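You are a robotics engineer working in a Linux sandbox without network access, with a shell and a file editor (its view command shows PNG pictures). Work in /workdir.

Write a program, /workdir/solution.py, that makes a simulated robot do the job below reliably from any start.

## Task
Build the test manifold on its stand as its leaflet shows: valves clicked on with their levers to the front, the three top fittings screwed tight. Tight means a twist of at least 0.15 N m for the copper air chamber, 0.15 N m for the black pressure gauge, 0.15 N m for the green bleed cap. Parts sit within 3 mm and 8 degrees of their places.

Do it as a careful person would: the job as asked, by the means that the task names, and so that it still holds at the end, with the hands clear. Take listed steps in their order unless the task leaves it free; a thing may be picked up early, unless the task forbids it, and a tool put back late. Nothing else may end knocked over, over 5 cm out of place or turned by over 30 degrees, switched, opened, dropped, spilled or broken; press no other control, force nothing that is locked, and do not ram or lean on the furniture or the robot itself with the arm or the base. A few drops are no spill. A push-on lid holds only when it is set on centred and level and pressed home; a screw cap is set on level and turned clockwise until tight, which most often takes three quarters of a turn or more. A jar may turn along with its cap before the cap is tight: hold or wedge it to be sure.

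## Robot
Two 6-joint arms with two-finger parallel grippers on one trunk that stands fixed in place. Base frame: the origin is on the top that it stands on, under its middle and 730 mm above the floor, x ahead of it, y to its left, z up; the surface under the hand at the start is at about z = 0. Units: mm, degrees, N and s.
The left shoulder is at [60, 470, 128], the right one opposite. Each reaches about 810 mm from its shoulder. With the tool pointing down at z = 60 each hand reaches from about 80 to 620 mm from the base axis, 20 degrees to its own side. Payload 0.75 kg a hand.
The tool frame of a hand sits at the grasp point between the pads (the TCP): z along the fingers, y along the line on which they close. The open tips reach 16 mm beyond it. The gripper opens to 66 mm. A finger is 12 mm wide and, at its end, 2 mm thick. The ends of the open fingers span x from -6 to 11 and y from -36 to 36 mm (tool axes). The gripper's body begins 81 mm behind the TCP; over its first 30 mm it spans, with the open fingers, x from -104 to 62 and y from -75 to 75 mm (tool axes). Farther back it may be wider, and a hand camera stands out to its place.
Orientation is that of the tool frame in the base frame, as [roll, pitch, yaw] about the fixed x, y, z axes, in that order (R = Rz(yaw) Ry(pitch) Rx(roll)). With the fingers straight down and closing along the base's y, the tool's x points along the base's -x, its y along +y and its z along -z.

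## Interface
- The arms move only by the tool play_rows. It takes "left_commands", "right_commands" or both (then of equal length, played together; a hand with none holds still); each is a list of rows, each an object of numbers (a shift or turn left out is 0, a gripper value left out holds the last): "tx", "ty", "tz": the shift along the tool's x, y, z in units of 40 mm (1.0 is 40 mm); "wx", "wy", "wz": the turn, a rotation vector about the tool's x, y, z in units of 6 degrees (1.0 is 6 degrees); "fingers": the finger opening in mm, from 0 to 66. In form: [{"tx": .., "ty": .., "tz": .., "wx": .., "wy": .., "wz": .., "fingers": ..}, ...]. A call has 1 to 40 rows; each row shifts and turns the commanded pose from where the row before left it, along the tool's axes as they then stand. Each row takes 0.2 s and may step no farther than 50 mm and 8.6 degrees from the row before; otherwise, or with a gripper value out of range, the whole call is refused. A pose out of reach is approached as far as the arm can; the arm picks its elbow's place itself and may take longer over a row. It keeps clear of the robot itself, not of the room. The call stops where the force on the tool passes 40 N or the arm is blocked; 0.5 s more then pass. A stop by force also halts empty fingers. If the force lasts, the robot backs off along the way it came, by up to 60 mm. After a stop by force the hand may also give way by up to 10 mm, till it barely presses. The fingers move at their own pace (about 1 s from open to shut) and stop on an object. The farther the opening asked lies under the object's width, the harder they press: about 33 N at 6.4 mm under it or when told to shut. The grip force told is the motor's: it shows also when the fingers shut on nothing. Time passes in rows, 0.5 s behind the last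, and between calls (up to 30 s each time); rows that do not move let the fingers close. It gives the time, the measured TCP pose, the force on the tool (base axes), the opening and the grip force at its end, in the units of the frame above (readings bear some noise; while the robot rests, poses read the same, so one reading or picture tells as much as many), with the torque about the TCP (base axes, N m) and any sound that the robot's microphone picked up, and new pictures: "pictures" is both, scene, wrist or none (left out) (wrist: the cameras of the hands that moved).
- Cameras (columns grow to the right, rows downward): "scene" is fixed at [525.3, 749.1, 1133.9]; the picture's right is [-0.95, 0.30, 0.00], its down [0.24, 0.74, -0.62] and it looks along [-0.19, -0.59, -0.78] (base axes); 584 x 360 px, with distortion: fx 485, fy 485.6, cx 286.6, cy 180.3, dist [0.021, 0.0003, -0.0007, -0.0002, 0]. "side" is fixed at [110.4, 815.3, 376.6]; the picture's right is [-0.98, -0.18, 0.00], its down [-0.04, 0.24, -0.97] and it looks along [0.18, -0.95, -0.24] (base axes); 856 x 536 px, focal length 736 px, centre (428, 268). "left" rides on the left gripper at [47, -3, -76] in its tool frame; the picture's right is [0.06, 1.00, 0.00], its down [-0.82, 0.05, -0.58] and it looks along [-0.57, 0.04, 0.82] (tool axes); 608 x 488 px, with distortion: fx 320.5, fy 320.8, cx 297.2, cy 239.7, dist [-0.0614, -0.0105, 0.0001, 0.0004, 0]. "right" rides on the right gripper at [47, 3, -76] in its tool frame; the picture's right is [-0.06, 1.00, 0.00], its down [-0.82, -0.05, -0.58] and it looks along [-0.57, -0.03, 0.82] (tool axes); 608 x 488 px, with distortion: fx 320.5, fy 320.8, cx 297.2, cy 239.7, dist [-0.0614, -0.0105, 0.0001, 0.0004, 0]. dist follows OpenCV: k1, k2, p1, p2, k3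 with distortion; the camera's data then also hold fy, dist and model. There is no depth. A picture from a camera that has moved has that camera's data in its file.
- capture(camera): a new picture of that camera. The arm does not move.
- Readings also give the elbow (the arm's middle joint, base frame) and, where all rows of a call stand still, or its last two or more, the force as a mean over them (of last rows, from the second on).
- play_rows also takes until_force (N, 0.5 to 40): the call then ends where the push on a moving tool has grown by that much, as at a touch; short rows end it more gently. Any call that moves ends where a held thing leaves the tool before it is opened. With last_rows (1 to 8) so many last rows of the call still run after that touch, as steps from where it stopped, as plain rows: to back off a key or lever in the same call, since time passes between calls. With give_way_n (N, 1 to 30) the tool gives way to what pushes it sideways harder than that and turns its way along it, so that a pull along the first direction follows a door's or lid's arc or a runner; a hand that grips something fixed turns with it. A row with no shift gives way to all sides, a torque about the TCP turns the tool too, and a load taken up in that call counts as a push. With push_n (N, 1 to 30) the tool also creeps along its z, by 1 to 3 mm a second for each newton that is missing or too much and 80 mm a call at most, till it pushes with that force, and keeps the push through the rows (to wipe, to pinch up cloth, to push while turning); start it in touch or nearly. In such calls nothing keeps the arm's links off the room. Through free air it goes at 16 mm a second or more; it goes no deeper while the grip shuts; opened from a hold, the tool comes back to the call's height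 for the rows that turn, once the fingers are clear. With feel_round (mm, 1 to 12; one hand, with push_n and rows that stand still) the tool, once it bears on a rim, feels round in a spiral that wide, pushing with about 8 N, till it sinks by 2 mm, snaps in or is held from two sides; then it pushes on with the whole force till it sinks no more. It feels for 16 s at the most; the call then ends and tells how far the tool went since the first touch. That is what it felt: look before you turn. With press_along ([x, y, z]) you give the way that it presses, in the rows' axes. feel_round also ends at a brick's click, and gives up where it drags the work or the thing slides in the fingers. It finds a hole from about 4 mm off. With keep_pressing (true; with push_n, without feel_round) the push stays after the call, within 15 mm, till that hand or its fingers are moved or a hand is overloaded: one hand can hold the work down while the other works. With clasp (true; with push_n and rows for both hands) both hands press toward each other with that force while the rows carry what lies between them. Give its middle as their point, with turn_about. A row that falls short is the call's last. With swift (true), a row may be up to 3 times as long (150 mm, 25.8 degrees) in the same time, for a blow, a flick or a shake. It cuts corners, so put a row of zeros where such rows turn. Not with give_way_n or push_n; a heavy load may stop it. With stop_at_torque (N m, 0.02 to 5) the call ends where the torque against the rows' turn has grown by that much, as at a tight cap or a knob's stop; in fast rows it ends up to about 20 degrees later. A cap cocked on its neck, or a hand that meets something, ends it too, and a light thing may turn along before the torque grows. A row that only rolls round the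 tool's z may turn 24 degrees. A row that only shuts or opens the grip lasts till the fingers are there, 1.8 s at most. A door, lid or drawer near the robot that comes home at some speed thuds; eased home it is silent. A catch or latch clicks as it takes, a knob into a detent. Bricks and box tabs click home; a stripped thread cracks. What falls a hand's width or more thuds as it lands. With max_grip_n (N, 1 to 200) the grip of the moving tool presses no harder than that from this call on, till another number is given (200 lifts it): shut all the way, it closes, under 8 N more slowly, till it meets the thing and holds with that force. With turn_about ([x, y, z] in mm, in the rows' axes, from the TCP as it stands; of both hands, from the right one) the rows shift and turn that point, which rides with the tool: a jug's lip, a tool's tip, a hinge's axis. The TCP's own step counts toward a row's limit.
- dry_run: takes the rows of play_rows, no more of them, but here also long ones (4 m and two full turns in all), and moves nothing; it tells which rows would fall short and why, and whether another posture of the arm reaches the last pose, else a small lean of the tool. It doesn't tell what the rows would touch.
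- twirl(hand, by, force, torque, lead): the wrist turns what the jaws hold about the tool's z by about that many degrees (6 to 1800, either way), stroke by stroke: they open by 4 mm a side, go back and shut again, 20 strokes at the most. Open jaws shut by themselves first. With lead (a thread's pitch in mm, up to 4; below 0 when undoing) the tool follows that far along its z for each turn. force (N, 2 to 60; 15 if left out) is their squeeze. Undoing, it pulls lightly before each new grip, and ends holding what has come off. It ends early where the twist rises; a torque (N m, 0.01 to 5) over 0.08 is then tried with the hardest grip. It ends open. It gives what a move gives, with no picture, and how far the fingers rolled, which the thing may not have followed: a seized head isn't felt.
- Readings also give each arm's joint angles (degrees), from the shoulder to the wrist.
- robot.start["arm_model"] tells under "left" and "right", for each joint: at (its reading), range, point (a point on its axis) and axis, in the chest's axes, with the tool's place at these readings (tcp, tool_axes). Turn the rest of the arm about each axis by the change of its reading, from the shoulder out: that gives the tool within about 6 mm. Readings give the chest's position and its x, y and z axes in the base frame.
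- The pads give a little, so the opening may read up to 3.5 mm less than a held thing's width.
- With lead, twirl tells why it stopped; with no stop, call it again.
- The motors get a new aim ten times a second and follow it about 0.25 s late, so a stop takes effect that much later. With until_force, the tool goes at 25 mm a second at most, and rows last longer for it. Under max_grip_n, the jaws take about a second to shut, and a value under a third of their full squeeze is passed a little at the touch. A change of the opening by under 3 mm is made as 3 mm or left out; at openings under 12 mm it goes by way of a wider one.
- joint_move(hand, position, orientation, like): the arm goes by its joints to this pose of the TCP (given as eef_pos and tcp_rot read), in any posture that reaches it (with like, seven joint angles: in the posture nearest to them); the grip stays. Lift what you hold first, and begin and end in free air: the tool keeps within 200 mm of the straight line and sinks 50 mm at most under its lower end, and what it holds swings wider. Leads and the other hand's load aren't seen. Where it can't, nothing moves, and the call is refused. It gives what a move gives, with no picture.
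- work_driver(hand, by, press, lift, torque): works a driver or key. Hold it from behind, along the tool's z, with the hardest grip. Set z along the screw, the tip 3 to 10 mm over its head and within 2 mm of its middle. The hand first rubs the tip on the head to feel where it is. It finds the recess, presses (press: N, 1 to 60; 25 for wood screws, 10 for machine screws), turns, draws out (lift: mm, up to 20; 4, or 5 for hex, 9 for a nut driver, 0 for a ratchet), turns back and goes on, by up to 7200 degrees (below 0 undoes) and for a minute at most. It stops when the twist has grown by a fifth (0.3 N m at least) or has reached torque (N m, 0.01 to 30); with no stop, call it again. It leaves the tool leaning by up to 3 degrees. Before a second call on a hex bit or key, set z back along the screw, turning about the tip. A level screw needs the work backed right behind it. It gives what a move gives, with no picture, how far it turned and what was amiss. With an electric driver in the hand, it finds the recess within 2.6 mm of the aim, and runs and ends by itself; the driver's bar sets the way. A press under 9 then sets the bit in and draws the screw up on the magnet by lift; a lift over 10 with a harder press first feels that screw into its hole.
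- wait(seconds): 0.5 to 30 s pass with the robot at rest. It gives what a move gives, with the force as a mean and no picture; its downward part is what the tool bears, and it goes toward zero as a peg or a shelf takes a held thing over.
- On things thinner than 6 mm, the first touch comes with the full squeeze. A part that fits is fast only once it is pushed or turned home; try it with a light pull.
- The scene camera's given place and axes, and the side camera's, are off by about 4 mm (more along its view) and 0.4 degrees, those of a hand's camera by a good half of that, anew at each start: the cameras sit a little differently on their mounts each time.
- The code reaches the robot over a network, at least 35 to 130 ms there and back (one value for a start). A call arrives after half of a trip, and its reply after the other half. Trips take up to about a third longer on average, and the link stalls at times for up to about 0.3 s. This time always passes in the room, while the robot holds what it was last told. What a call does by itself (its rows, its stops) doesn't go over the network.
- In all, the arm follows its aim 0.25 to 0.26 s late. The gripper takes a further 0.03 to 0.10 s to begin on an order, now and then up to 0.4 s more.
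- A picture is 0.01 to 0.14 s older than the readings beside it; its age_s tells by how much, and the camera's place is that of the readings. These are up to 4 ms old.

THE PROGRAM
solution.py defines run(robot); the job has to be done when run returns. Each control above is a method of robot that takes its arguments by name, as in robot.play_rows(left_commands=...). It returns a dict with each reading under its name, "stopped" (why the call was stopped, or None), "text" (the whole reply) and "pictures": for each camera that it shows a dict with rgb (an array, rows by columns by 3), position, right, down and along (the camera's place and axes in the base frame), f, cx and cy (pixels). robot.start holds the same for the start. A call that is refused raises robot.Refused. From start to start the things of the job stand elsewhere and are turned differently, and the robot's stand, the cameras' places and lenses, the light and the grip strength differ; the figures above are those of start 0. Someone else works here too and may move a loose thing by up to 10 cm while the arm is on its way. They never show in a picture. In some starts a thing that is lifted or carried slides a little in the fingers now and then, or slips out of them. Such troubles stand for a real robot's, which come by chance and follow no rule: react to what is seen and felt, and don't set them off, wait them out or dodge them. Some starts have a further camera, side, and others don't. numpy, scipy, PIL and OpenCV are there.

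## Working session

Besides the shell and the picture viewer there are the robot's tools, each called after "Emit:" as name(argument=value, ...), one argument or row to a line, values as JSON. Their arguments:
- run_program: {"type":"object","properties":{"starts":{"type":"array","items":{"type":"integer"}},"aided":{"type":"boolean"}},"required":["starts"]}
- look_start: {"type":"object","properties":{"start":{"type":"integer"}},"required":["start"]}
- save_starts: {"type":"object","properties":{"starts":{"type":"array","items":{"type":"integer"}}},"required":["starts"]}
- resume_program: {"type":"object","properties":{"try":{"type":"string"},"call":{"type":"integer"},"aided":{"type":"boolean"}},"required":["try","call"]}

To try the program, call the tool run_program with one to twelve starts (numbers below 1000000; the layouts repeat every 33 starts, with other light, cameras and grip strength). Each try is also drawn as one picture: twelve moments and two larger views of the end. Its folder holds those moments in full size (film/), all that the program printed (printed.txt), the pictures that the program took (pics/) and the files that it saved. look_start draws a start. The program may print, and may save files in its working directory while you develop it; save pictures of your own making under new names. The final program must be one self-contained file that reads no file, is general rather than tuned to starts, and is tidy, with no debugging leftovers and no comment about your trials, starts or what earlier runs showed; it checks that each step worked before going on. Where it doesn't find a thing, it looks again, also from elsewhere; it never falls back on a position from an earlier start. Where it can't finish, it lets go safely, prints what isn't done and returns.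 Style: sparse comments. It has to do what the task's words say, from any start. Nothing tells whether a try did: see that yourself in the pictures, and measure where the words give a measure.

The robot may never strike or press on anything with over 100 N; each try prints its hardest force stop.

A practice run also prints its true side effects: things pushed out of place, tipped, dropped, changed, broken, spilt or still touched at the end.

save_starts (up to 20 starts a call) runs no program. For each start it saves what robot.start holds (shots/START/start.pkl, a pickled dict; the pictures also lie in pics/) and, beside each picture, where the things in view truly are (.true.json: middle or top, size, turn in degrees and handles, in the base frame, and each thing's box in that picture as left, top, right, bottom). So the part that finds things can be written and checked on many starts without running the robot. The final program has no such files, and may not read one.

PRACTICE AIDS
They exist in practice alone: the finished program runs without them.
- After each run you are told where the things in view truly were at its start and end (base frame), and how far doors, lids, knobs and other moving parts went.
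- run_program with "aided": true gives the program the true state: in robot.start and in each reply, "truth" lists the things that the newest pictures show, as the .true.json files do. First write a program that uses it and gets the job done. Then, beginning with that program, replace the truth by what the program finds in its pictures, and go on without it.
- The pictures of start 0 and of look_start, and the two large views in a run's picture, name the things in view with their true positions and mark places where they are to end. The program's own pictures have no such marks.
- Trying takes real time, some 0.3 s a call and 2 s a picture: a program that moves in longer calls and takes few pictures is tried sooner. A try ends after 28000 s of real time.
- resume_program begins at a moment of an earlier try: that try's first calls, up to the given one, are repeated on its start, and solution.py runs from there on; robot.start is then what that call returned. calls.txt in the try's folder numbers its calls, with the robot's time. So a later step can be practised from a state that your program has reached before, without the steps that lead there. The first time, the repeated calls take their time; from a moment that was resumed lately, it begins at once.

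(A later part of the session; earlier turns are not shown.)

```bash
cd /workdir; cat src/k_hands.py src/m_job.py
```

```text
# ---------------------------------------------------------------- handling

PARK = {'left': frame(rz(-30) @ DOWN, (230, 340, 270)), 'right': frame(rz(30) @ DOWN, (230, -400, 270))}
SIGHT = unit(vec(-1, 0, 1))
SEARCH_SPOTS = corners((160, 330, 490), (-460, -280, -100, 80, 240), (0,))
FOAM_GRIP = 4


def play_in_fingers(local, axis, amount):
    """How a held part may have slid, swung and rolled."""
    A, along, across = carry(np.eye(3), PAD, local[:3, 3]), local[:3, :3] @ axis, min(amount, 2.5)
    slide, roll = np.r_[amount * along, 0, 0, 0], np.r_[0, 0, 0, 3 * amount * along]
    swings = spread(across, 0.1 * amount, across, 0.4 * amount, 2.5 * amount, 0.4 * amount)
    return A @ (swings + np.outer(slide, slide) + np.outer(roll, roll)) @ A.T


class Hands:
    """Moves, looks, grasps and handovers, each of them checked."""

    def __init__(self, world):
        self.world, self.barred = world, set()

    def load(self, arm):
        return next((thing for thing in self.world.known() if thing.holder is arm), None)

    def check(self, arm):
        thing, stopped = self.load(arm), arm.stopped
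        if thing is not None and (stopped or arm.gap < thing.gap - 4):
            arm.wait_for_fingers()
            thing.gap = arm.gap
            if arm.gap < 9:
                self.world.lose(thing)
                raise Trouble(f'the {thing.name} slipped out')
        if stopped:
            raise Trouble(f'the {arm.side} arm was stopped: {stopped}')

    def go(self, arm, q, fingers=None):
        if q is None:
            raise Trouble('out of reach')
        stops = [q] if np.abs(q - arm.q).max() < 1 else Room(self.world, arm).route(q, max(arm.gap, fingers or 0))
        if stops is None:
            raise Trouble('no free way')
        arm.play([stop for stop in stops for _ in range(3)][:-2], fingers=fingers, step=45 if self.load(arm) is None else 30)
        self.check(arm)

    def park(self, arm):
        if apart(arm.pose, PARK[arm.side])[0] > 25:
            self.go(arm, arm.joints_for(PARK[arm.side]))

    def slide(self, arm, T, step=15):
        path = arm.line(arm.pose, T)
        if path is None:
            raise Trouble('out of reach')
        arm.play(path[1:], step=step)
        self.check(arm)

    def settle(self, arm, T, tolerance, step=10):
        """Slides to a pose and corrects what is left; raises if something is in the way."""
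        run_up = between(T, arm.pose, 7 / max(apart(arm.pose, T)[0], 7))
        self.slide(arm, T, step)
        for _ in range(3):
            path = [arm.joints_for(U) for U in (run_up, run_up, T)]
            if max(apart(arm.pose, T)) < tolerance or apart(arm.pose, T)[0] > 9 or any(q is None for q in path):
                break
            arm.play(path, step=8)
            self.check(arm)
        if apart(arm.pose, T)[0] > 4:
            raise Trouble(f'the {arm.side} hand met something')

    def retreat(self, arm, way, far):
        """Slides along a direction, as far as the arm's reach allows."""
        for share in (1, 0.7, 0.45, 0.25):
            T = shifted(arm.pose, share * far * way)
            if arm.line(arm.pose, T, 1) is not None:
                return self.slide(arm, T, 10)

    def withdraw(self, arm):
        """Brings a hand out of a tight place after a step has failed."""
        arm.ease()
        if self.load(arm) is None and arm.grip > 1.5 and arm.gap > 5:
            arm.fingers(max(arm.gap + 2 * SPARE, 40 if arm.gap > 20 else 0))
        for _ in range(3):
            if Room(self.world, arm).gaps([arm.q], arm.gap)[0] > 12:
                break
            if self.load(arm) is None:
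                return self.retreat(arm, -arm.pose[:3, 2], BACK)
            self.retreat(arm, EZ, 35)

    # looking

    def snap(self, arm):
        reply = arm.send([arm.aim], picture=True)
        return self.world.develop(arm, reply['pictures'][arm.side])

    def view(self, point, sights, far=230, slope=65):
        return self.snap(self.vantage(point, sights, far, slope))

    def vantage(self, point, sights, far, slope, more_solids=()):
        """Aims a free hand's camera at a point, from a side that is not yet among the sights; gives the arm."""
        options = []
        for arm in self.world.arms.values():
            for yaw, tip, more in itertools.product(turns(12), (-40, -20, 0, 20, 35), (0, 60, 140)):
                R = rz(yaw) @ ry(tip) @ DOWN
                sight = R @ SIGHT
                T = frame(R, point - (far + more) * sight - R @ arm.mount[:3, 3])
                q = None if self.load(arm) is not None or T[2, 3] < 135 else arm.joints_for(T, 6)
                if q is not None:
                    cost = strain_of(q) + np.abs(q - arm.q).sum() / 500 + more / 130 + abs(45 + tip - slope) / 50
                    cost += RNG.uniform(0, 0.2) + 2 * sum(max(0, 1 - angle(sight, old) / 55) for old in sights)
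                    options.append((cost, arm, q, sight, far + more))
        for _, arm, q, sight, reach in sorted(options, key=lambda option: option[0])[:80]:
            parked = arm_solids(arm.mate, arm.mate.joints_for(PARK[arm.mate.side]), 66)
            room = Room(self.world, arm, [self.load(arm.mate)], parked if self.load(arm.mate) is None else None)
            room.solids += more_solids
            if room.gaps([q], 66)[0] > 25 and clearance(room.solids, point - np.outer(np.arange(70, reach, 15), sight)) > 12:
                if self.load(arm.mate) is None:
                    self.park(arm.mate)
                self.go(arm, q, 66)
                sights.append(sight)
                return arm
        raise Trouble('no place to look from')

    def sight(self, photo, thing):
        """Measures a loose part, along with what is built."""
        self.world.observe_built(photo, thing)
        seen = self.world.observe(photo, thing, [NUDGED])
        trace('photo', photo, 'sight')
        return seen

    def confirm(self, thing, slope=65):
        """Looks at a part from other sides; gives up its place if it is not there."""
        sights = []
        if not any(self.sight(self.view(thing.pose[:3, 3], sights, 190, slope), thing) for _ in range(2)):
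            self.world.lose(thing)
            raise Trouble(f'the {thing.name} is not where it was')

    def search(self, thing, patience=99):
        """Looks for what is lost, beginning where this part was last seen."""
        world, spots = self.world, list(SEARCH_SPOTS)
        if thing.last_seen is None:
            spots = [spot for spot in world.table.unexplained() if spot[1] < 320] + spots
        else:
            spots = [thing.last_seen] + sorted(spots, key=lambda spot: norm(spot - thing.last_seen))
        for spot in spots[:patience]:
            photos, sights = [], []
            with contextlib.suppress(Trouble):
                for _ in range(3 if spot is spots[0] else 2):
                    photos.append(self.view(spot + 20 * EZ, sights, 280))
                    world.observe(photos[-1], world.stand)
                    world.check_loose(photos[-1])
            if photos:
                world.find_lost(photos)
                for photo in photos:
                    trace('photo', photo, 'search')
            if thing.local is not None:
                return

    def see_load(self, thing, photo, slight=0.6):
        """Measures how a held part sits in the fingers."""
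        slightly, *widely = (play_in_fingers(thing.local, thing.grasp.axis, amount) for amount in (slight, 4, 12))
        self.world.loosen(thing, slightly)
        seen = self.world.observe(photo, thing, widely)
        trace('photo', photo, 'load')
        return seen

    # grasping

    def take_hold(self, arm, thing, grasp):
        foam = thing.sort == 'sleeve'
        arm.fingers(0, max_grip_n=FOAM_GRIP if foam else 200)
        arm.wait_for_fingers()
        trace('grip', thing.name, grasp.width, arm.gap, arm.grip)
        if not grasp.width - (14 if foam else 7) < arm.gap < grasp.width + 5:
            self.barred.add((arm, grasp.key))
            raise Trouble(f'the {thing.name} was missed')
        local = inv(arm.pose) @ thing.pose
        middle = apply(local, apply(grasp.pose, PAD))
        axis, across = local[:3, :3] @ grasp.axis, local[:3, :3] @ grasp.pose[:3, 1]
        turn = swing(across, EY) if grasp.flat else swing(axis, axis * (1, 0, 1))
        local = shifted(turned(local, turn, middle), -middle[1] * EY)
        if thing.round:
            local[:3, 0], local[:3, 1] = np.cross(EY, local[:3, 2]), EY
        self.world.put(thing, local, play_in_fingers(local, grasp.axis, 1.4) + spread(0.4, 1), arm)
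        thing.grasp, thing.gap, thing.seated = grasp, arm.gap, False

    def take(self, arm, thing, grasp, opening, still_free=lambda: True):
        """Closes a hand on a part that rests somewhere."""
        world = self.world
        for again in (False, True):
            self.park(arm.mate)
            T = thing.pose @ grasp.pose
            far = next((far for far in (BACK, 45) if arm.joints_for(backed(T, far), 1) is not None), 35)
            self.go(arm, arm.joints_for(backed(T, far)), opening)
            photo, lost = self.snap(arm), len(world.lost())
            world.loosen(thing, spread(0.5, 1))
            if self.sight(photo, thing) or again:
                break
            self.confirm(thing)
        world.check_loose(photo)
        if len(world.lost()) > lost or not still_free():
            raise Trouble('things have moved')
        T = thing.pose @ grasp.pose
        self.settle(arm, backed(T, 30), 2.0, 15)
        self.settle(arm, T, 1.2)
        self.take_hold(arm, thing, grasp)

    def hand_over(self, giver, thing, grasp, meeting):
        taker, hold = giver.mate, thing.local
        self.park(taker)
        self.go(giver, giver.joints_for(meeting @ inv(thing.local)))
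        self.see_load(thing, self.snap(giver))
        self.go(taker, taker.joints_for(backed(thing.pose @ grasp.pose, BACK)), grasp.opening)
        seen = self.see_load(thing, self.snap(taker))
        if apart(hold, thing.local)[0] > 5 or apart(hold, thing.local)[1] > 12:
            raise Trouble(f'the {thing.name} has slid in the fingers')
        self.settle(taker, backed(thing.pose @ grasp.pose, 32), 2.0, 15)
        if not self.see_load(thing, self.snap(taker)) and not seen:
            self.barred.add((taker, grasp.key))
            raise Trouble(f'the {thing.name} is not seen in the hand')
        self.settle(taker, backed(thing.pose @ grasp.pose, 28), 2.0)
        self.settle(taker, thing.pose @ grasp.pose, 1.2, 8)
        opening = thing.grasp.opening
        self.take_hold(taker, thing, grasp)
        giver.fingers(opening)
        self.retreat(giver, -giver.pose[:3, 2], BACK)
        self.check(taker)
        self.see_load(thing, self.snap(giver))
        self.see_load(thing, self.snap(taker))

    def planner(self, goal):
        return Planner(self.world, goal, self.barred)

    def fetch(self, planner):
        """Gets a part into a hand that can set it in; gives the goal's variant for that."""
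        thing = planner.thing
        if thing.holder is None:
            cost, arm, grasp, opening = planner.pick
            trace('pick', thing.name, cost, arm and arm.side, grasp and grasp.key)
            if arm is None:
                self.barred.clear()
                raise Cramped(f'there is no way to take the {thing.name}')
            self.take(arm, thing, grasp, opening, lambda: planner.reach_in(arm, grasp)[1] is not None)
            self.retreat(arm, EZ, LIFT)
        self.see_load(thing, self.snap(thing.holder))
        for passes in (2, 2, 1, 0):
            arm, hold = thing.holder, Grasp(inv(thing.local), thing.grasp.width)
            cost, grasp, meeting = planner.onward(arm, hold, passes)
            trace('onward', cost, grasp and grasp.key, hold.pose[:3, 3], hold.pose[:3, 2])
            if cost == np.inf:
                break
            if grasp is None:
                return planner.seat(arm, hold)[1]
            self.hand_over(arm, thing, grasp, meeting)
        raise Cramped(f'there is no way to bring the {thing.name}')

    def take_in_place(self, goal):
        """Takes hold of a part that is in its seat but not yet home; gives its variant."""
        thing = goal.thing
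        planner = Planner(self.world, goal)
        arm = min(planner.rooms, key=lambda arm: planner.best_final(arm)[0])
        grasp = planner.best_final(arm)[1]
        if grasp is None:
            raise Trouble(f'there is no way to take the {thing.name}')
        thing.local = thing.local @ inv(goal.nearest()) @ planner.seat(arm, grasp)[1]
        self.take(arm, thing, grasp, grasp.opening)
        return goal.nearest()

# ---------------------------------------------------------------- the job

# each hand's tool places for the first look round: x, y, z, yaw and tilt
SURVEY = {
    'right': [(310, -145, 260, 0, 0), (350, -250, 240, -60, 15), (150, -250, 240, 30, 15), (200, -100, 240, 120, 15),
              (330, -250, 230, 90, 0), (250, -350, 240, 150, 15), (350, -450, 240, 90, 15), (450, -450, 240, 60, 15),
              (250, -350, 240, 30, 15), (300, -400, 260, 0, 0)],
    'left': [(280, 0, 240, -75, -15), (250, 50, 240, 0, 15), (150, 150, 240, 0, 15), (300, 250, 240, -90, 15),
             (350, 200, 240, -150, 15), (380, 50, 230, -120, -15), (450, 350, 240, -60, 15), (330, 250, 260, 0, 0)],
}
# each step: the sort of part, its place along the stand and its height
STEPS = [('red', PITCH, 65), ('yellow', 0, 65), ('blue', -PITCH, 65),
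         ('pipe', PITCH, 130), ('pipe', 0, 130), ('pipe', -PITCH, 130),
         ('sleeve', PITCH, 127), ('sleeve', -PITCH, 127), ('header', 0, 192),
         ('cap', -PITCH, 226.3), ('gauge', 0, 231.3), ('chamber', PITCH, 250.8)]
# each sort: how deep it goes onto its seat, the lean of the tool that it bears, and the most that it is pushed with
SEATS = {'pipe': (20, 34, 8), 'sleeve': (80, 62, 4), 'header': (20, 28, 12),
         **dict.fromkeys(VALVES, (18.8, 28, 32)), **dict.fromkeys(FITTINGS, (11.7, 24, 4))}
TRIES = 8


def place_of(step):
    sort, y, z = step
    return frame(rz(180 if sort in VALVES else 90), (0, y, z))


class Job:
    def __init__(self, robot):
        self.world = World(robot)
        self.hands, self.placed, self.clicked = Hands(self.world), {}, set()
        self.mishaps = Trouble, robot.Refused, np.linalg.LinAlgError

    def attempt(self, action, *args):
        """Does one piece of work, with new tries after a mishap."""
        for _ in range(TRIES):
            try:
                return action(*args)
            except self.mishaps as mishap:
                last = mishap
                trace('TROUBLE', repr(mishap))
                self.recover()
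        raise Trouble(str(last))

    def recover(self):
        for arm in sorted(self.world.arms.values(), key=lambda arm: self.hands.load(arm) is not None):
            with contextlib.suppress(*self.mishaps):
                self.hands.withdraw(arm)

    def survey(self):
        world, photos = self.world, []
        for side, stops in SURVEY.items():
            arm = world.arms[side]
            for x, y, z, yaw, tilt in stops:
                with contextlib.suppress(Trouble):
                    self.hands.go(arm, arm.joints_for(frame(rz(yaw) @ ry(tilt) @ DOWN, (x, y, z))), 66)
                    photos.append(self.hands.snap(arm))
        world.calibrate(photos)
        world.chart(photos)
        world.find_lost(photos)
        trace('survey', photos)

    def goal(self, step, thing):
        entry, lean, _ = SEATS[thing.sort]
        if thing.sort in FITTINGS and STEPS[8] in self.placed:
            return Goal(thing, self.placed[STEPS[8]], inv(place_of(STEPS[8])) @ place_of(step), thing.symmetries, entry, lean)
        return Goal(thing, self.world.stand, place_of(step), thing.symmetries, entry, lean)

    def ghosts(self, steps):
        """The parts of these steps, as they will stand."""
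        return [(self.world.kinds[step[0]].shape, self.world.stand.pose @ place_of(step)) for step in steps]

    def loose(self):
        return [thing for thing in self.world.known() if thing is not self.world.stand and not thing.seated]

    def distance(self, thing, steps):
        return clearance(self.ghosts(steps), apply(thing.pose, thing.kind.skin), limit=200.0)

    def free_spot(self, thing):
        """A goal on the bare table, well away from everything."""
        world, kind = self.world, thing.free_kind
        steady = kind.rests[(kind.rests[:, 2, 3] < 40)]
        ways = (steady[:, None] @ thing.symmetries).reshape(-1, 4, 4)
        rest = ways[(ways[:, 2, :3] @ thing.pose[2, :3] - ways[:, 2, 3] / 100).argmax()]
        inside = ndimage.distance_transform_edt(world.table.sure) * CELL > kind.shape.radius + 25
        spots = GRID[::3, ::3][inside[::3, ::3]]
        poses = np.array([frame(rz(yaw), spot) for spot in spots for yaw in turns(4, 180)])
        X = apply(rest, kind.skin[::1 + len(kind.skin) // 40]) @ poses[:, :3, :3].transpose(0, 2, 1) + poses[:, None, :3, 3]
        places = poses[:, :3, 3]
        score = clearance(Room(world, world.right, [thing], []).solids, X, limit=55.0)
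        score += 0.4 * clearance(self.ghosts(STEPS), X, limit=130.0) - 0.02 * np.linalg.norm(places - thing.pose[:3, 3], axis=1)
        score -= np.interp(places[:, 0], (0, 160, 330, 600), (70, 0, 0, 14))
        for side in ['right'] + ['left'] * int(norm(thing.pose[:2, 3] - SHOULDER['right'][:2]) > 580):
            score -= np.maximum(np.abs(np.linalg.norm((places - SHOULDER[side])[:, :2], axis=1) - 370) - 170, 0)
        spot = shifted(poses[(score + RNG.uniform(0, 4, len(score))).argmax()], rest[2, 3] * EZ)
        variants = np.concatenate([frame(rz(yaw) @ rest[:3, :3]) @ thing.symmetries for yaw in (0, 180)])
        trace('spot', thing.name, spot[:3, 3], score.max())
        return Goal(thing, world.stand, inv(world.stand.pose) @ spot, variants)

    def put_aside(self, thing, goal=None):
        self.locate([thing])
        goal = goal or self.free_spot(thing)
        seating = Seating(self.hands, goal, self.hands.fetch(self.hands.planner(goal)))
        seating.hover()
        seating.look()
        seating.lower(0)
        if not self.hands.sight(seating.release(), thing):
            self.hands.confirm(thing)

    def make_room(self):
        """Moves the parts that are in the manifold's way, or that it would fence in."""
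        for thing in sorted(self.loose(), key=lambda thing: -thing.pose[2, 3]):
            if thing.local is None or thing.sort in VALVES or self.distance(thing, STEPS) > 110:
                continue
            k = max(k for k, step in enumerate(STEPS) if step[0] == thing.sort)
            costs = (Planner(self.world, self.goal(STEPS[k], thing), more=self.ghosts(STEPS[:n])).pick[0] for n in (k, 0))
            if self.distance(thing, STEPS) < 12 or next(costs) > min(next(costs) + 0.9, 9):
                with contextlib.suppress(Trouble):
                    self.attempt(self.put_aside, thing)

    def locate(self, things):
        """Searches till one of these parts has a known place; other lost ones are sought only near by."""
        for thing in self.world.lost():
            if thing.local is None and thing.last_seen is not None:
                self.hands.search(thing, 1)
        if all(thing.local is None for thing in things):
            self.hands.search(things[0])
        if all(thing.local is None for thing in things):
            raise Trouble(f'no {things[0].sort} is to be found')

    def choose(self, step):
        things = [thing for thing in self.world.things.values() if thing.sort == step[0] and not thing.seated]
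        self.locate(things)
        for thing in self.loose():
            if thing.holder is not None and thing not in things:
                self.put_aside(thing)
        known = [thing for thing in things if thing.local is not None]
        chosen = min(known, key=lambda thing: (thing.holder is None, self.distance(thing, [step])))
        for thing in self.loose():
            if thing is not chosen and self.distance(thing, [step]) < 8:
                self.put_aside(thing)
        return chosen

    def in_place(self, goal):
        beside, above, turn = goal.error()
        trace('error', goal.thing.name, beside, above, turn)
        return beside < 3.5 and abs(above) < 4.5 and turn < (4.5 if goal.clicks else 6)

    def inspect(self, step, thing, photo):
        """Sees that a part is where it belongs, and from then on takes it to be there."""
        world, goal = self.world, self.goal(step, thing)
        if not (self.hands.sight(photo, thing) and self.in_place(goal)):
            self.hands.confirm(thing, 25)
            if not self.in_place(goal):
                raise Trouble(f'the {thing.name} is not in its place')
        world.put_on_stand(thing, world.stand.pose @ place_of(step), spread(0.6, 0.6, 0.3, 0.4, 0.4, 0.6))
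        thing.seated, self.placed[step] = True, thing

    def prepare(self, goal):
        """A planner for the goal. Where the way is hard, the part or a neighbour is first moved if that helps."""
        thing, planner = goal.thing, self.hands.planner(goal)
        if thing.holder is not None or planner.pick[0] < (4.2 if thing.sort in FITTINGS else 3.2):
            return planner
        options = [(planner.pick[0], None)]
        for other in self.loose():
            if norm(other.pose[:3, 3] - thing.pose[:3, 3]) < 55 + other.kind.shape.radius and other.sort != 'pipe':
                spot, lying = self.free_spot(other), other.local
                cost = 1 + (other is not thing) + self.hands.planner(spot).pick[0]
                if cost + 0.5 < planner.pick[0]:
                    other.local = spot.pose @ spot.variants[0]
                    options.append((cost + self.hands.planner(goal).pick[0], spot))
                    other.local = lying
        spot = min(options, key=lambda option: option[0])[1]
        if spot is None:
            return planner
        self.put_aside(spot.thing, spot)
        return self.hands.planner(goal)

    def install(self, step):
        hands, thing = self.hands, self.choose(step)
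        goal = self.goal(step, thing)
        beside, above, turn = goal.error()
        begun = thing.holder is None and beside < 4.5 and -5 < above < goal.entry - 3 and turn < 25
        if begun and not (goal.clicks or goal.threaded) and self.in_place(goal):
            return self.inspect(step, thing, hands.view(thing.pose[:3, 3], [], 190, 25))
        try:
            seating = Seating(hands, goal, hands.take_in_place(goal) if begun else hands.fetch(self.prepare(goal)))
        except Cramped:
            if thing.holder is not None:
                self.put_aside(thing)
            raise
        seating.arm.sounds = ''
        if not begun:
            self.clicked.discard(thing)
            seating.hover()
            trace('checkpoint', 'hover')
            seating.enter()
        seating.lower(4 if thing in self.clicked else SEATS[thing.sort][2], -9 if goal.clicks else -4)
        if 'snap' in seating.arm.sounds:
            self.clicked.add(thing)
        fast = Screwing(seating, 6 if begun else 3).run() if goal.threaded else thing in self.clicked or not goal.clicks
        photo = seating.release()
        if not fast and not begun:
            hands.sight(photo, thing)
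            raise Trouble(f'the {thing.name} is not fast')
        self.inspect(step, thing, photo)

    def review(self):
        """Looks over what is built, and takes back the steps that have come undone."""
        world, sights = self.world, []
        middle = apply(world.stand.pose, (0, 0, 0.6 * max(step[2] for step in self.placed)))
        photos = [self.hands.view(middle, sights, 260, 20) for _ in range(2)]
        for thing in self.placed.values():
            world.loosen(thing, spread(1.5, 1.5))
        seen = {thing: [] for thing in self.placed.values()}
        for photo in photos:
            world.recall(photo)
            world.observe(photo, world.stand)
            for thing in seen:
                seen[thing].append(world.observe(photo, thing, [NUDGED]))
            trace('photo', photo, 'review')
        for step, thing in list(self.placed.items()):
            goal = Goal(thing, world.stand, place_of(step), thing.symmetries)
            if (False in seen[thing] and True not in seen[thing]) or not self.in_place(goal):
                thing.seated = False
                del self.placed[step]
                with contextlib.suppress(Trouble):
                    self.inspect(step, thing, self.hands.view(thing.pose[:3, 3], [], 190, 20))

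    def left_to_do(self):
        steps = [step for step in STEPS if step not in self.placed]
        valves = [self.world.things[step[0]] for step in steps if step[0] in VALVES]
        first = [thing.sort for thing in valves if thing.local is not None and self.distance(thing, STEPS) < 40]
        return sorted(steps, key=lambda step: step[0] not in first)

    def build(self):
        self.make_room()
        for _ in range(2 * len(STEPS)):
            if not self.left_to_do():
                break
            self.hands.barred.clear()
            self.attempt(self.install, self.left_to_do()[0])
            trace('checkpoint', 'step%d' % len(self.placed))
            if len(self.placed) in (8, len(STEPS)):
                self.attempt(self.review)

    def leave(self):
        for thing in self.loose():
            if thing.holder is not None:
                with contextlib.suppress(Trouble):
                    self.attempt(self.put_aside, thing)
        for arm in self.world.arms.values():
            with contextlib.suppress(Trouble):
                self.attempt(self.hands.park, arm)


def run(robot):
    job = Job(robot)
    try:
        job.survey()
        job.build()
    except job.mishaps as mishap:
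        print('Stopped:', mishap)
    job.leave()
    for sort, y, _ in job.left_to_do():
        print(f'Not done: {sort} at {y:.0f} mm along the stand')
```

```bash
cd /workdir; cat src/h_world.py; cat dev/harness.py
```

```text
# ---------------------------------------------------------------- what is known

ARM_DOUBT = np.r_[1.0, 0.3, 0.3, 3.0, 2.5, 3.0, 5, 5, 3, [0.7] * 3, [0.25] * 3]
WOBBLE = spread(0.45, 0.12)
MODEL_ERROR = spread(0.2, 0.3)
NUDGED = spread(6, 6, 2, 8, 8, 12)


def carry(R, origin, point):
    """Takes a twist about origin, in axes R, to the same about point in base axes."""
    return np.block([[R, np.radians(np.cross(R.T, point - origin)).T], [np.zeros((3, 3)), R]])


class Thing:
    def __init__(self, name, kinds, slot):
        self.name, self.sort, self.slot = name, name.split()[0], slice(slot, slot + 6)
        self.free_kind = kinds[self.sort]
        self.held_kind = kinds.get('held ' + self.sort, self.free_kind)
        self.round = self.sort in ('pipe', 'sleeve') + FITTINGS
        spins = turns(24) if self.round else (0, 180) if self.sort == 'header' else (0,)
        flips = (0, 180) if self.sort in ('pipe', 'sleeve') else (0,)
        self.symmetries = np.array([frame(rz(a) @ rx(b)) for a in spins for b in flips])
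        self.local, self.holder, self.seated = None, None, False
        self.grasp, self.gap, self.last_seen = None, 0.0, None

    @property
    def kind(self):
        return self.free_kind if self.holder is None else self.held_kind

    @property
    def pose(self):
        return self.local if self.holder is None else self.holder.pose @ self.local


class World:
    """A Kalman filter over both arms' errors and all things' poses, fed by the hand cameras."""

    def __init__(self, robot):
        self.robot, self.kinds = robot, make_kinds()
        self.arms = {side: Arm(robot, side) for side in SHOULDER}
        self.slots = {'left': 0, 'right': 21}
        names = ['stand', 'pipe 1', 'pipe 2', 'pipe 3', 'header', 'red', 'yellow', 'blue',
                 'chamber', 'gauge', 'cap', 'sleeve 1', 'sleeve 2']
        self.things = {name: Thing(name, self.kinds, 42 + 6 * k) for k, name in enumerate(names)}
        self.stand = self.things['stand']
        self.cov = np.zeros((42 + 6 * len(names),) * 2)
        self.wood, self.last_q, self.boards, self.table = {}, {}, [], None
        self.left, self.right = self.arms['left'], self.arms['right']
        self.left.mate, self.right.mate = self.right, self.left
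        for side, arm in self.arms.items():
            k = self.slots[side]
            self.cov[k:k + 15, k:k + 15] = np.diag(ARM_DOUBT ** 2)
            self.cov[k + 15:k + 21, k + 15:k + 21] = WOBBLE
            self.last_q[side] = arm.q
            self.find_mount(arm, robot.start['pictures'][side])
        self.put(self.stand, frame(None, (340, -145, 0)), spread(30, 45, 0.01, 0.01, 0.01, 2))

    def find_mount(self, arm, shot):
        """Where the camera sits on the hand, from the fingers' edges."""
        photo, shape = Photo(shot), Shape()
        self.wood[arm.side] = photo.wood
        photo.pose = inv(arm.pose) @ photo.told
        for k in (1, -1):
            shift = k * arm.gap / 2 * EY - photo.pose[:3, 3]
            shape.block(FINGER * (1, k, 1) + shift, DARK).rod(3, 26, 15, HIDDEN, (20, 0, -53) + shift, k * EY)
            shape.block(corners((-25, 24), (3 * k, 26 * k), (-75, -46)) + shift, HIDDEN)
        T, shape = frame(None, photo.pose[:3, 3]), shape.done()
        fit = max((Fit(shape, [photo], shifted(T, d), T, spread(2.3, 0.25), (14, 14, 10, 8, 6, 4, 3, 3))
                   for d in [np.zeros(3), *4.5 * sphere_points(12)]), key=Fit.worth)
        trace('mount', arm.side, fit)
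        arm.mount = T @ inv(fit.pose) @ photo.pose

    def known(self):
        return [thing for thing in self.things.values() if thing.local is not None]

    def lost(self):
        return [thing for thing in self.things.values() if thing.local is None]

    @property
    def obstacles(self):
        return FIXTURES if self.table is None else self.table.solids

    def lose(self, thing):
        thing.last_seen, thing.seated = thing.pose[:3, 3] * (1, 1, 0), False
        self.put(thing, None, spread(0))

    def put(self, thing, local, cov, holder=None, ties=None):
        """Gives a thing a new place; ties tell how that place moves with the other unknowns."""
        thing.local, thing.holder = local, holder
        ties = np.zeros((6, len(self.cov))) if ties is None else ties
        shared = ties @ self.cov
        self.cov[thing.slot], self.cov[:, thing.slot] = shared, shared.T
        self.cov[thing.slot, thing.slot] = shared @ ties.T + cov

    def put_on_stand(self, thing, pose, cov):
        ties = np.zeros((6, len(self.cov)))
        ties[:, self.stand.slot] = carry(np.eye(3), self.stand.pose[:3, 3], pose[:3, 3])
        self.put(thing, pose, cov, ties=ties)

    def put_down(self, thing, cov):
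        self.put(thing, thing.pose, cov, ties=self.tool_rates(thing.holder, thing.holder.q, thing.pose[:3, 3]))

    def loosen(self, thing, cov):
        self.cov[thing.slot, thing.slot] += cov

    def tool_rates(self, arm, q, point):
        T, axes, points = chain(arm.side, q + arm.offsets)
        A, k = np.zeros((6, len(self.cov))), self.slots[arm.side]
        A[:, k:k + 6] = np.vstack([np.radians(np.cross(axes, point - points - arm.base)).T, axes.T])
        A[:3, k + 6:k + 9] = np.eye(3)
        A[:, k + 15:k + 21] = carry(np.eye(3), T[:3, 3], point)
        return A

    def rates(self, photo, thing):
        """How the thing's pose, seen from the photo's camera, moves with each unknown."""
        arm, point = photo.arm, thing.pose[:3, 3]
        A, k = -self.tool_rates(arm, photo.q, point), self.slots[arm.side]
        A[:, k + 9:k + 15] = -carry(arm.pose_at(photo.q)[:3, :3], photo.pose[:3, 3], point)
        if thing.holder is None:
            A[:, thing.slot] = np.eye(6)
        else:
            A += self.tool_rates(thing.holder, thing.holder.q, point)
            A[:, thing.slot] = carry(thing.holder.pose[:3, :3], point, point)
        return A

    def correct(self, step):
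        for side, arm in self.arms.items():
            d = step[self.slots[side]:]
            arm.offsets, arm.base, arm.wobble = arm.offsets + d[:6], arm.base + d[6:9], arm.wobble + d[15:21]
            arm.mount = moved(arm.mount, d[9:15])
        for thing in self.known():
            thing.local = moved(thing.local, step[thing.slot])

    def fade(self, arm, q):
        """The part of an arm's error that no model holds fades as the arm moves away."""
        keep = math.exp(-norm(q - self.last_q[arm.side]) / 25)
        s = slice(self.slots[arm.side] + 15, self.slots[arm.side] + 21)
        arm.wobble, self.last_q[arm.side] = arm.wobble * keep, q
        self.cov[s] *= keep
        self.cov[:, s] *= keep
        self.cov[s, s] += (1 - keep ** 2) * WOBBLE

    def develop(self, arm, shot):
        photo = Photo(shot, level=self.wood[arm.side])
        other = arm.mate
        photo.arm, photo.q, photo.gap = arm, arm.q, arm.gap
        photo.beside = other.q, other.gap
        self.fade(other, other.q)
        self.recall(photo)
        for shape, T in photo.screens[:2]:
            photo.blank_out(shape, T, photo.map)
        photo.left = photo.map.copy()
        if not any(thing.holder is other for thing in self.known()):
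            for shape, T in photo.screens[2:]:
                photo.blank_out(shape, T, photo.left)
        return photo

    def recall(self, photo):
        self.fade(photo.arm, photo.q)
        self.aim(photo)

    def aim(self, photo):
        """Sets the photo's camera, and the hands that hide things from it, by the present estimate."""
        own, far = photo.arm.pose_at(photo.q), photo.arm.mate.pose_at(photo.beside[0])
        photo.pose = own @ photo.arm.mount
        photo.screens = [(shape, T @ frame(None, k * gap / 2 * EY)) for T, gap in ((own, photo.gap), (far, photo.beside[1]))
                         for k, shape in FINGER_SCREENS.items()] + [(HAND_SCREEN, far)]

    def around(self, thing, T):
        scene = [(t.kind.shape, t.pose) for t in self.known() if t is not thing] + self.boards
        return [(shape, U) for shape, U in scene if norm(U[:3, 3] - T[:3, 3]) < 150 + shape.radius]

    def in_view(self, photo, thing):
        """The share of a thing that a photo should show."""
        cloud = thing.kind.skin
        X = apply(inv(photo.pose) @ thing.pose, cloud[::1 + len(cloud) // 60])
        shown = (X[:, 2] > 25) & photo.within(photo.to_pixels(X))
        if shown.any():
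            shown &= photo.cast(photo.screens + self.around(thing, thing.pose), unit(X))[0] > np.linalg.norm(X, axis=1) - 3
        return float(shown.mean())

    def measure(self, photo, thing, leeway=0 * EYE6):
        """Fits the thing in the photo, near to where it is expected."""
        A, kind, mean = self.rates(photo, thing), thing.kind, thing.pose
        cov = A @ self.cov @ A.T + A[:, thing.slot] @ leeway @ A[:, thing.slot].T + MODEL_ERROR
        doubt = math.sqrt(np.trace(cov[:3, :3]) + np.trace(cov[3:, 3:]) * (kind.shape.radius / 100) ** 2)
        pixels = doubt * photo.f[0] / max(norm(mean[:3, 3] - photo.pose[:3, 3]), 100)
        starts = [mean]
        if pixels > 7:
            poses = moved(mean, draws(cov, 2000 if pixels > 30 else 400))
            near = np.linalg.inv(np.linalg.inv(cov) + np.linalg.inv(spread(8, 8)))
            starts = [polish(kind, [photo], poses[kind.evidence(photo, poses)[0].argmax()], near)[0], mean]
        reaches, others = (10, 7, 5, 4, 3, 3) if pixels > 3.5 else (5, 4, 3, 3), self.around(thing, mean)
        best = max((Fit(kind.shape, [photo], T, mean, cov, reaches, others) for T in starts), key=Fit.worth)
        axis = best.pose[:3, 2]
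        steps = int(min(4, math.sqrt(axis @ cov[3:, 3:] @ axis) / 2.4)) * (thing.sort in VALVES)
        spun = [moved(best.pose, np.r_[0, 0, 0, 6 * k * axis]) for k in range(-steps, steps + 1) if k]
        return max([best] + [Fit(kind.shape, [photo], T, mean, cov, (7, 5, 4, 3), others) for T in spun], key=Fit.worth)

    def absorb(self, photo, thing, fit):
        blunt = np.linalg.inv(np.eye(6) + fit.info @ MODEL_ERROR)
        info, pull = blunt @ fit.info, blunt @ fit.pull
        camera, total = photo.pose, np.zeros(len(self.cov))
        for _ in range(3):
            back = camera @ inv(photo.pose)
            A = np.kron(np.eye(2), back[:3, :3]) @ self.rates(photo, thing)
            gain = self.cov @ A.T @ np.linalg.inv(np.eye(6) + info @ A @ self.cov @ A.T)
            step = gain @ (pull - info @ (twist_from(fit.pose, back @ thing.pose) - A @ total))
            self.correct(step - total)
            self.aim(photo)
            total = step
        self.cov -= gain @ info @ A @ self.cov
        self.cov = (self.cov + self.cov.T) / 2

    def observe(self, photo, thing, leeways=()):
        """Takes in what the photo shows of the thing; False if it is not there, None if out of sight."""
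        if self.in_view(photo, thing) < 0.2:
            return None
        fit, taken = self.measure(photo, thing), 0 * EYE6
        for leeway in leeways:
            if fit.share < 0.8 or fit.surprise > 3:
                wider = self.measure(photo, thing, leeway)
                if wider.worth() > 1.25 * fit.worth() + 2 or (fit.surprise > 4 and wider.worth() > 0.9 * fit.worth()):
                    fit, taken = wider, leeway
        trace('observe', thing.name + '*' * bool(taken.any()), fit)
        if fit.points < 12:
            return None
        if fit.share < (0.38 if thing.sort == 'sleeve' else 0.45) or fit.surprise > 6:
            return False
        self.loosen(thing, taken)
        self.absorb(photo, thing, fit)
        return True

    def observe_built(self, photo, but=None):
        for thing in self.known():
            if thing is not but and (thing is self.stand or thing.seated):
                self.observe(photo, thing)

    def check_loose(self, photo):
        """Gives up the places of loose parts that the photo shows to be gone."""
        for thing in self.known():
            if thing is not self.stand and thing.holder is None and not thing.seated:
                score, seen = thing.kind.evidence(photo, thing.pose[None])
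                if score[0] < 0.3 * seen[0] and self.in_view(photo, thing) > 0.7 \
                        and self.observe(photo, thing, [NUDGED]) is False:
                    trace('gone', thing.name)
                    self.lose(thing)

    def calibrate(self, photos):
        """Fixes the stand and each arm's errors, beginning with the clearest picture."""
        for arm in self.right, self.left:
            def clearness(photo):
                self.recall(photo)
                return self.measure(photo, self.stand).worth() if self.in_view(photo, self.stand) > 0.6 else 0

            for photo in sorted((photo for photo in photos if photo.arm is arm), key=clearness, reverse=True):
                self.recall(photo)
                self.observe(photo, self.stand)

    def refine(self, photos, things):
        for photo in photos:
            self.recall(photo)
            for thing in things:
                self.observe(photo, thing)

    def judge(self, thing, photos, T):
        kind = thing.kind
        views = sorted(photos, key=lambda photo: -kind.evidence(photo, T[None])[1][0])[:4]
        fit = Fit(kind.shape, views, T, T, spread(6, 15), (7, 5, 4, 3, 3), self.around(thing, T))
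        score, seen = evidence(kind, photos, fit.pose[None])[:, 0]
        fit.paint, fit.merit = score / max(seen, 1), score * fit.share ** 0.5
        trace('find', thing.name, fit)
        return fit

    def find(self, thing, photos, cells):
        """Searches the photos for a thing whose place is not known."""
        kind, fits = thing.kind, []
        for part, count in ((cells & ~self.table.on_stand, 4), (cells & self.table.on_stand, 2)):
            fits += [self.judge(thing, photos, T) for T, _ in candidates(kind, photos, ground_of(part), 2 * count)[:count]]
        if not fits:
            return False
        twins = max(fits, key=lambda fit: fit.merit).pose @ kind.twins[1:]
        for k in np.argsort(-evidence(kind, photos, twins)[0])[:3 if len(twins) > 8 else 1]:
            fits.append(self.judge(thing, photos, polish(kind, photos, twins[k], spread(2, 6), (1, 0.5))[0]))
        best = max(fits, key=lambda fit: fit.merit * (fit.paint > 0.4 and fit.share > 0.5))
        trace('best', thing.name, best)
        if best.paint <= 0.4 or best.share <= 0.5:
            return False
        self.put(thing, best.pose, 4 * np.linalg.inv(best.info + np.linalg.inv(spread(3, 8))) + spread(1.5, 2))
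        return True

    def chart(self, photos):
        """Maps the table, and finds the boards and the pipes in their cups."""
        for photo in photos:
            self.recall(photo)
        self.table = Table(photos, self.stand)
        pipes = [thing for thing in self.lost() if thing.sort == 'pipe']
        for board in BOARDS:
            T = find_board(photos, *board)
            if T is not None:
                self.boards.append((board_shape(*board[1:]), T))
                for pipe, (x, y) in zip(pipes, board[3]):
                    if self.judge(pipe, photos, T @ frame(None, (x, y, 62))).paint > 0.3:
                        self.put(pipe, T @ frame(None, (x, y, 62)), spread(2, 2, 0.4, 1, 1, 1))

    def find_lost(self, photos):
        """Searches the photos for all that has no known place."""
        lost = self.lost()
        for photo in photos:
            self.recall(photo)
        for thing in self.known():
            self.explain(thing, photos)
        cells = ndimage.binary_dilation(carve(photos)[0][..., :4].any(2), np.ones((3, 3))) & self.table.open
        for thing in lost:
            if self.find(thing, photos, cells):
                self.explain(thing, photos)
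        self.table.account_for([(thing.kind.shape, thing.pose) for thing in self.known()])
        self.refine(photos, [thing for thing in lost if thing.local is not None])

    def explain(self, thing, photos):
        if thing is not self.stand:
            for photo in photos:
                photo.blank_out(thing.kind.shape, thing.pose, photo.left)


def trace(*a):
    pass

# ======== dev harness
import pickle, glob, time, os, sys, traceback, gzip
np.set_printoptions(suppress=True,precision=2,linewidth=200)
LOG=open('log.txt','w');T0=time.time()
def log(*a):
    print(*[np.round(x,2) if isinstance(x,(np.ndarray,float)) else x for x in a],file=LOG,flush=True)
class Rec:
    def __init__(s,robot): s.r=robot;s.start=robot.start;s.Refused=robot.Refused;s.n=0;s.last=robot.start;s.calls=[];s.fmax=0
    def __getattr__(s,name):
        f=getattr(s.r,name)
        def g(**k):
            r=f(**k);s.n+=1
            if 'time' in r: s.last=r
            s.calls.append((s.n,name,k,{a:b for a,b in r.items() if a not in('pictures','truth')}))
            return r
        return g
    def dump(s): pickle.dump(s.calls,open('calls.pkl','wb'))
def state(j):
    w=j.world;r=w.robot;t=w.table
    return {'n':r.n,'key':(r.last['time'],r.last['left_joint angles'],r.last['right_joint angles']),'cov':w.cov,'wood':w.wood,'last_q':w.last_q,
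        'boards':[T for _,T in w.boards],'arms':{s:{k:v for k,v in a.__dict__.items() if k not in('robot','mate')} for s,a in w.arms.items()},
        'things':{n:(x.local,x.holder and x.holder.side,x.grasp and x.grasp.__dict__,x.gap,x.seated,x.last_seen) for n,x in w.things.items()},
        'table':(t.heights,t.on_stand,t.open,t.sure,[T for _,T in t.fixtures[3:]]),'placed':{k:v.name for k,v in j.placed.items()},'clicked':[x.name for x in j.clicked]}
def checkpoint(tag):
    r=J[0].world.robot
    pickle.dump(state(J[0]),gzip.open('ck_%s_%d.pkl'%(tag,r.n),'wb',1));log('checkpoint',tag,r.n,r.last['time'],'real %.0f cpu %.0f'%(time.time()-T0,time.process_time()));r.dump()
def job_from(robot,st):
    fm=World.find_mount;World.find_mount=lambda *a:None;robot.start=dict(robot.start,pictures={'left':0,'right':0})
    j=Job(robot);World.find_mount=fm;w=j.world;w.cov,w.wood,w.last_q=st['cov'],st['wood'],st['last_q']
    w.boards=[(board_shape(*b[1:]),T) for b,T in zip(BOARDS,st['boards'])]
    for k,a in w.arms.items(): a.__dict__.update({n:v for n,v in st['arms'][k].items() if n!='friction'})
    for n,(l,h,*o) in st['things'].items(): x=w.things[n];x.local,x.holder=l,h and w.arms[h];g,x.gap,x.seated,x.last_seen=o;x.grasp=Grasp(None,0);x.grasp.__dict__.update(g if isinstance(g,dict) else {})
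    t=w.table=Table.__new__(Table);t.heights,t.on_stand,t.open,t.sure,L=st['table'];t.fixtures=FIXTURES+[(LEAFLET,T) for T in L];t.account_for([])
    j.placed={k:w.things[v] for k,v in st['placed'].items()};j.clicked={w.things[n] for n in st['clicked']}
    return j
def restore(robot):
    s=robot.start;start=os.getcwd().split('start')[-1];o=[]
    for f in glob.glob('/workdir/runs/*_start%s/ck_*.pkl'%start):
        try: st=pickle.load(gzip.open(f,'rb'))
        except Exception: continue
        o.append((abs(st['key'][0]-s['time'])+np.abs(np.subtract(st['key'][2],s['right_joint angles'])).sum()+np.abs(np.subtract(st['key'][1],s['left_joint angles'])).sum(),f,st))
    best=min(o,key=lambda x:x[0]);log('restored',best[:2]);robot.n=best[2]['n']
    return job_from(robot,best[2])
def draw(w,ph,name):
    im=np.clip(ph.soft/256*125/np.exp(ph.wood[2]),0,255).astype(np.uint8)
    ts=w.known();sc=[(t.kind.shape,t.pose) for t in ts]+w.boards
    for i in range(len(ts)):
        if not ph.within(ph.project(ts[i].pose[:3,3]),-100): continue
        c=ph.match(ph.contour(sc+ph.screens,i),3)
        for u,o,t in zip(c['uv'],c['offset'],c['trust']):
            cv2.circle(im,tuple(int(x) for x in u*16),12,(0,255,0) if t>.3 and abs(o)<1.3 else (255,0,255) if t>.3 else (0,255,255),-1,cv2.LINE_AA,4)
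    cv2.imwrite(name+'.jpg',im[...,::-1])
J=[None];NP=[0];OB=[]
def trace(what,*a):
    if what=='reply':
        r=a[1];x=[l for l in r['text'].split('\n') if not l.startswith(('left_','right_','time','chest')) and 'picture' not in l.lower() and 'joints allow' not in l and 'stops so far' not in l]
        if x: log('  reply',a[0],r['time'],' | '.join(x)[:200])
    elif what=='photo':
        NP[0]+=1;draw(J[0].world,a[0],'p%03d_%s'%(NP[0],a[1]));log('  photo',NP[0],a[1],'call',J[0].world.robot.n,*OB[-7:]);OB.clear()
    elif what=='observe':
        f=a[1];OB.append('%s %.2f/%.0f/%.1f'%(a[0].replace(' ',''),f.share,f.points,f.surprise))
    elif what=='best': log('  best',a[0],'%.2f/%.2f'%(a[1].share,a[1].paint),a[1].pose[:3,3],a[1].pose[:3,2])
    elif what=='checkpoint': checkpoint(a[0])
    elif what=='survey':
        log('lost',[t.name for t in J[0].world.lost()],'stand',J[0].world.stand.pose[:2,3]);checkpoint('survey')
    elif what=='TROUBLE':
        log('TROUBLE',a[0],'call',J[0].world.robot.n,[f.name for f in traceback.extract_tb(sys.exc_info()[2])][1:]);checkpoint('trouble')
    elif what=='mount': log('  mount',a[0],a[1].share)
    elif what=='leaflet': log('  leaflet',a[0],a[1] is not None and a[1][:2,3])
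    elif what not in('find','board','rest'): log(' ',what,*a)
def boot(robot):
    robot=Rec(robot)
    if robot.start['time']>0.5: J[0]=restore(robot)
    else: J[0]=Job(robot);J[0].survey()
    return J[0]
def run(robot):
    job=boot(robot)
    try:
        if job.placed or any(t.holder for t in job.world.known()): job.make_room=lambda:None
        job.build()
    except job.mishaps as m: log('STOPPED',m);print('Stopped:',m)
    except Exception: log('CRASH',traceback.format_exc());job.world.robot.dump();raise
    job.leave();job.world.robot.dump()
    log('END',job.left_to_do(),'calls',job.world.robot.n,'real %.0f cpu %.0f'%(time.time()-T0,time.process_time()))
```

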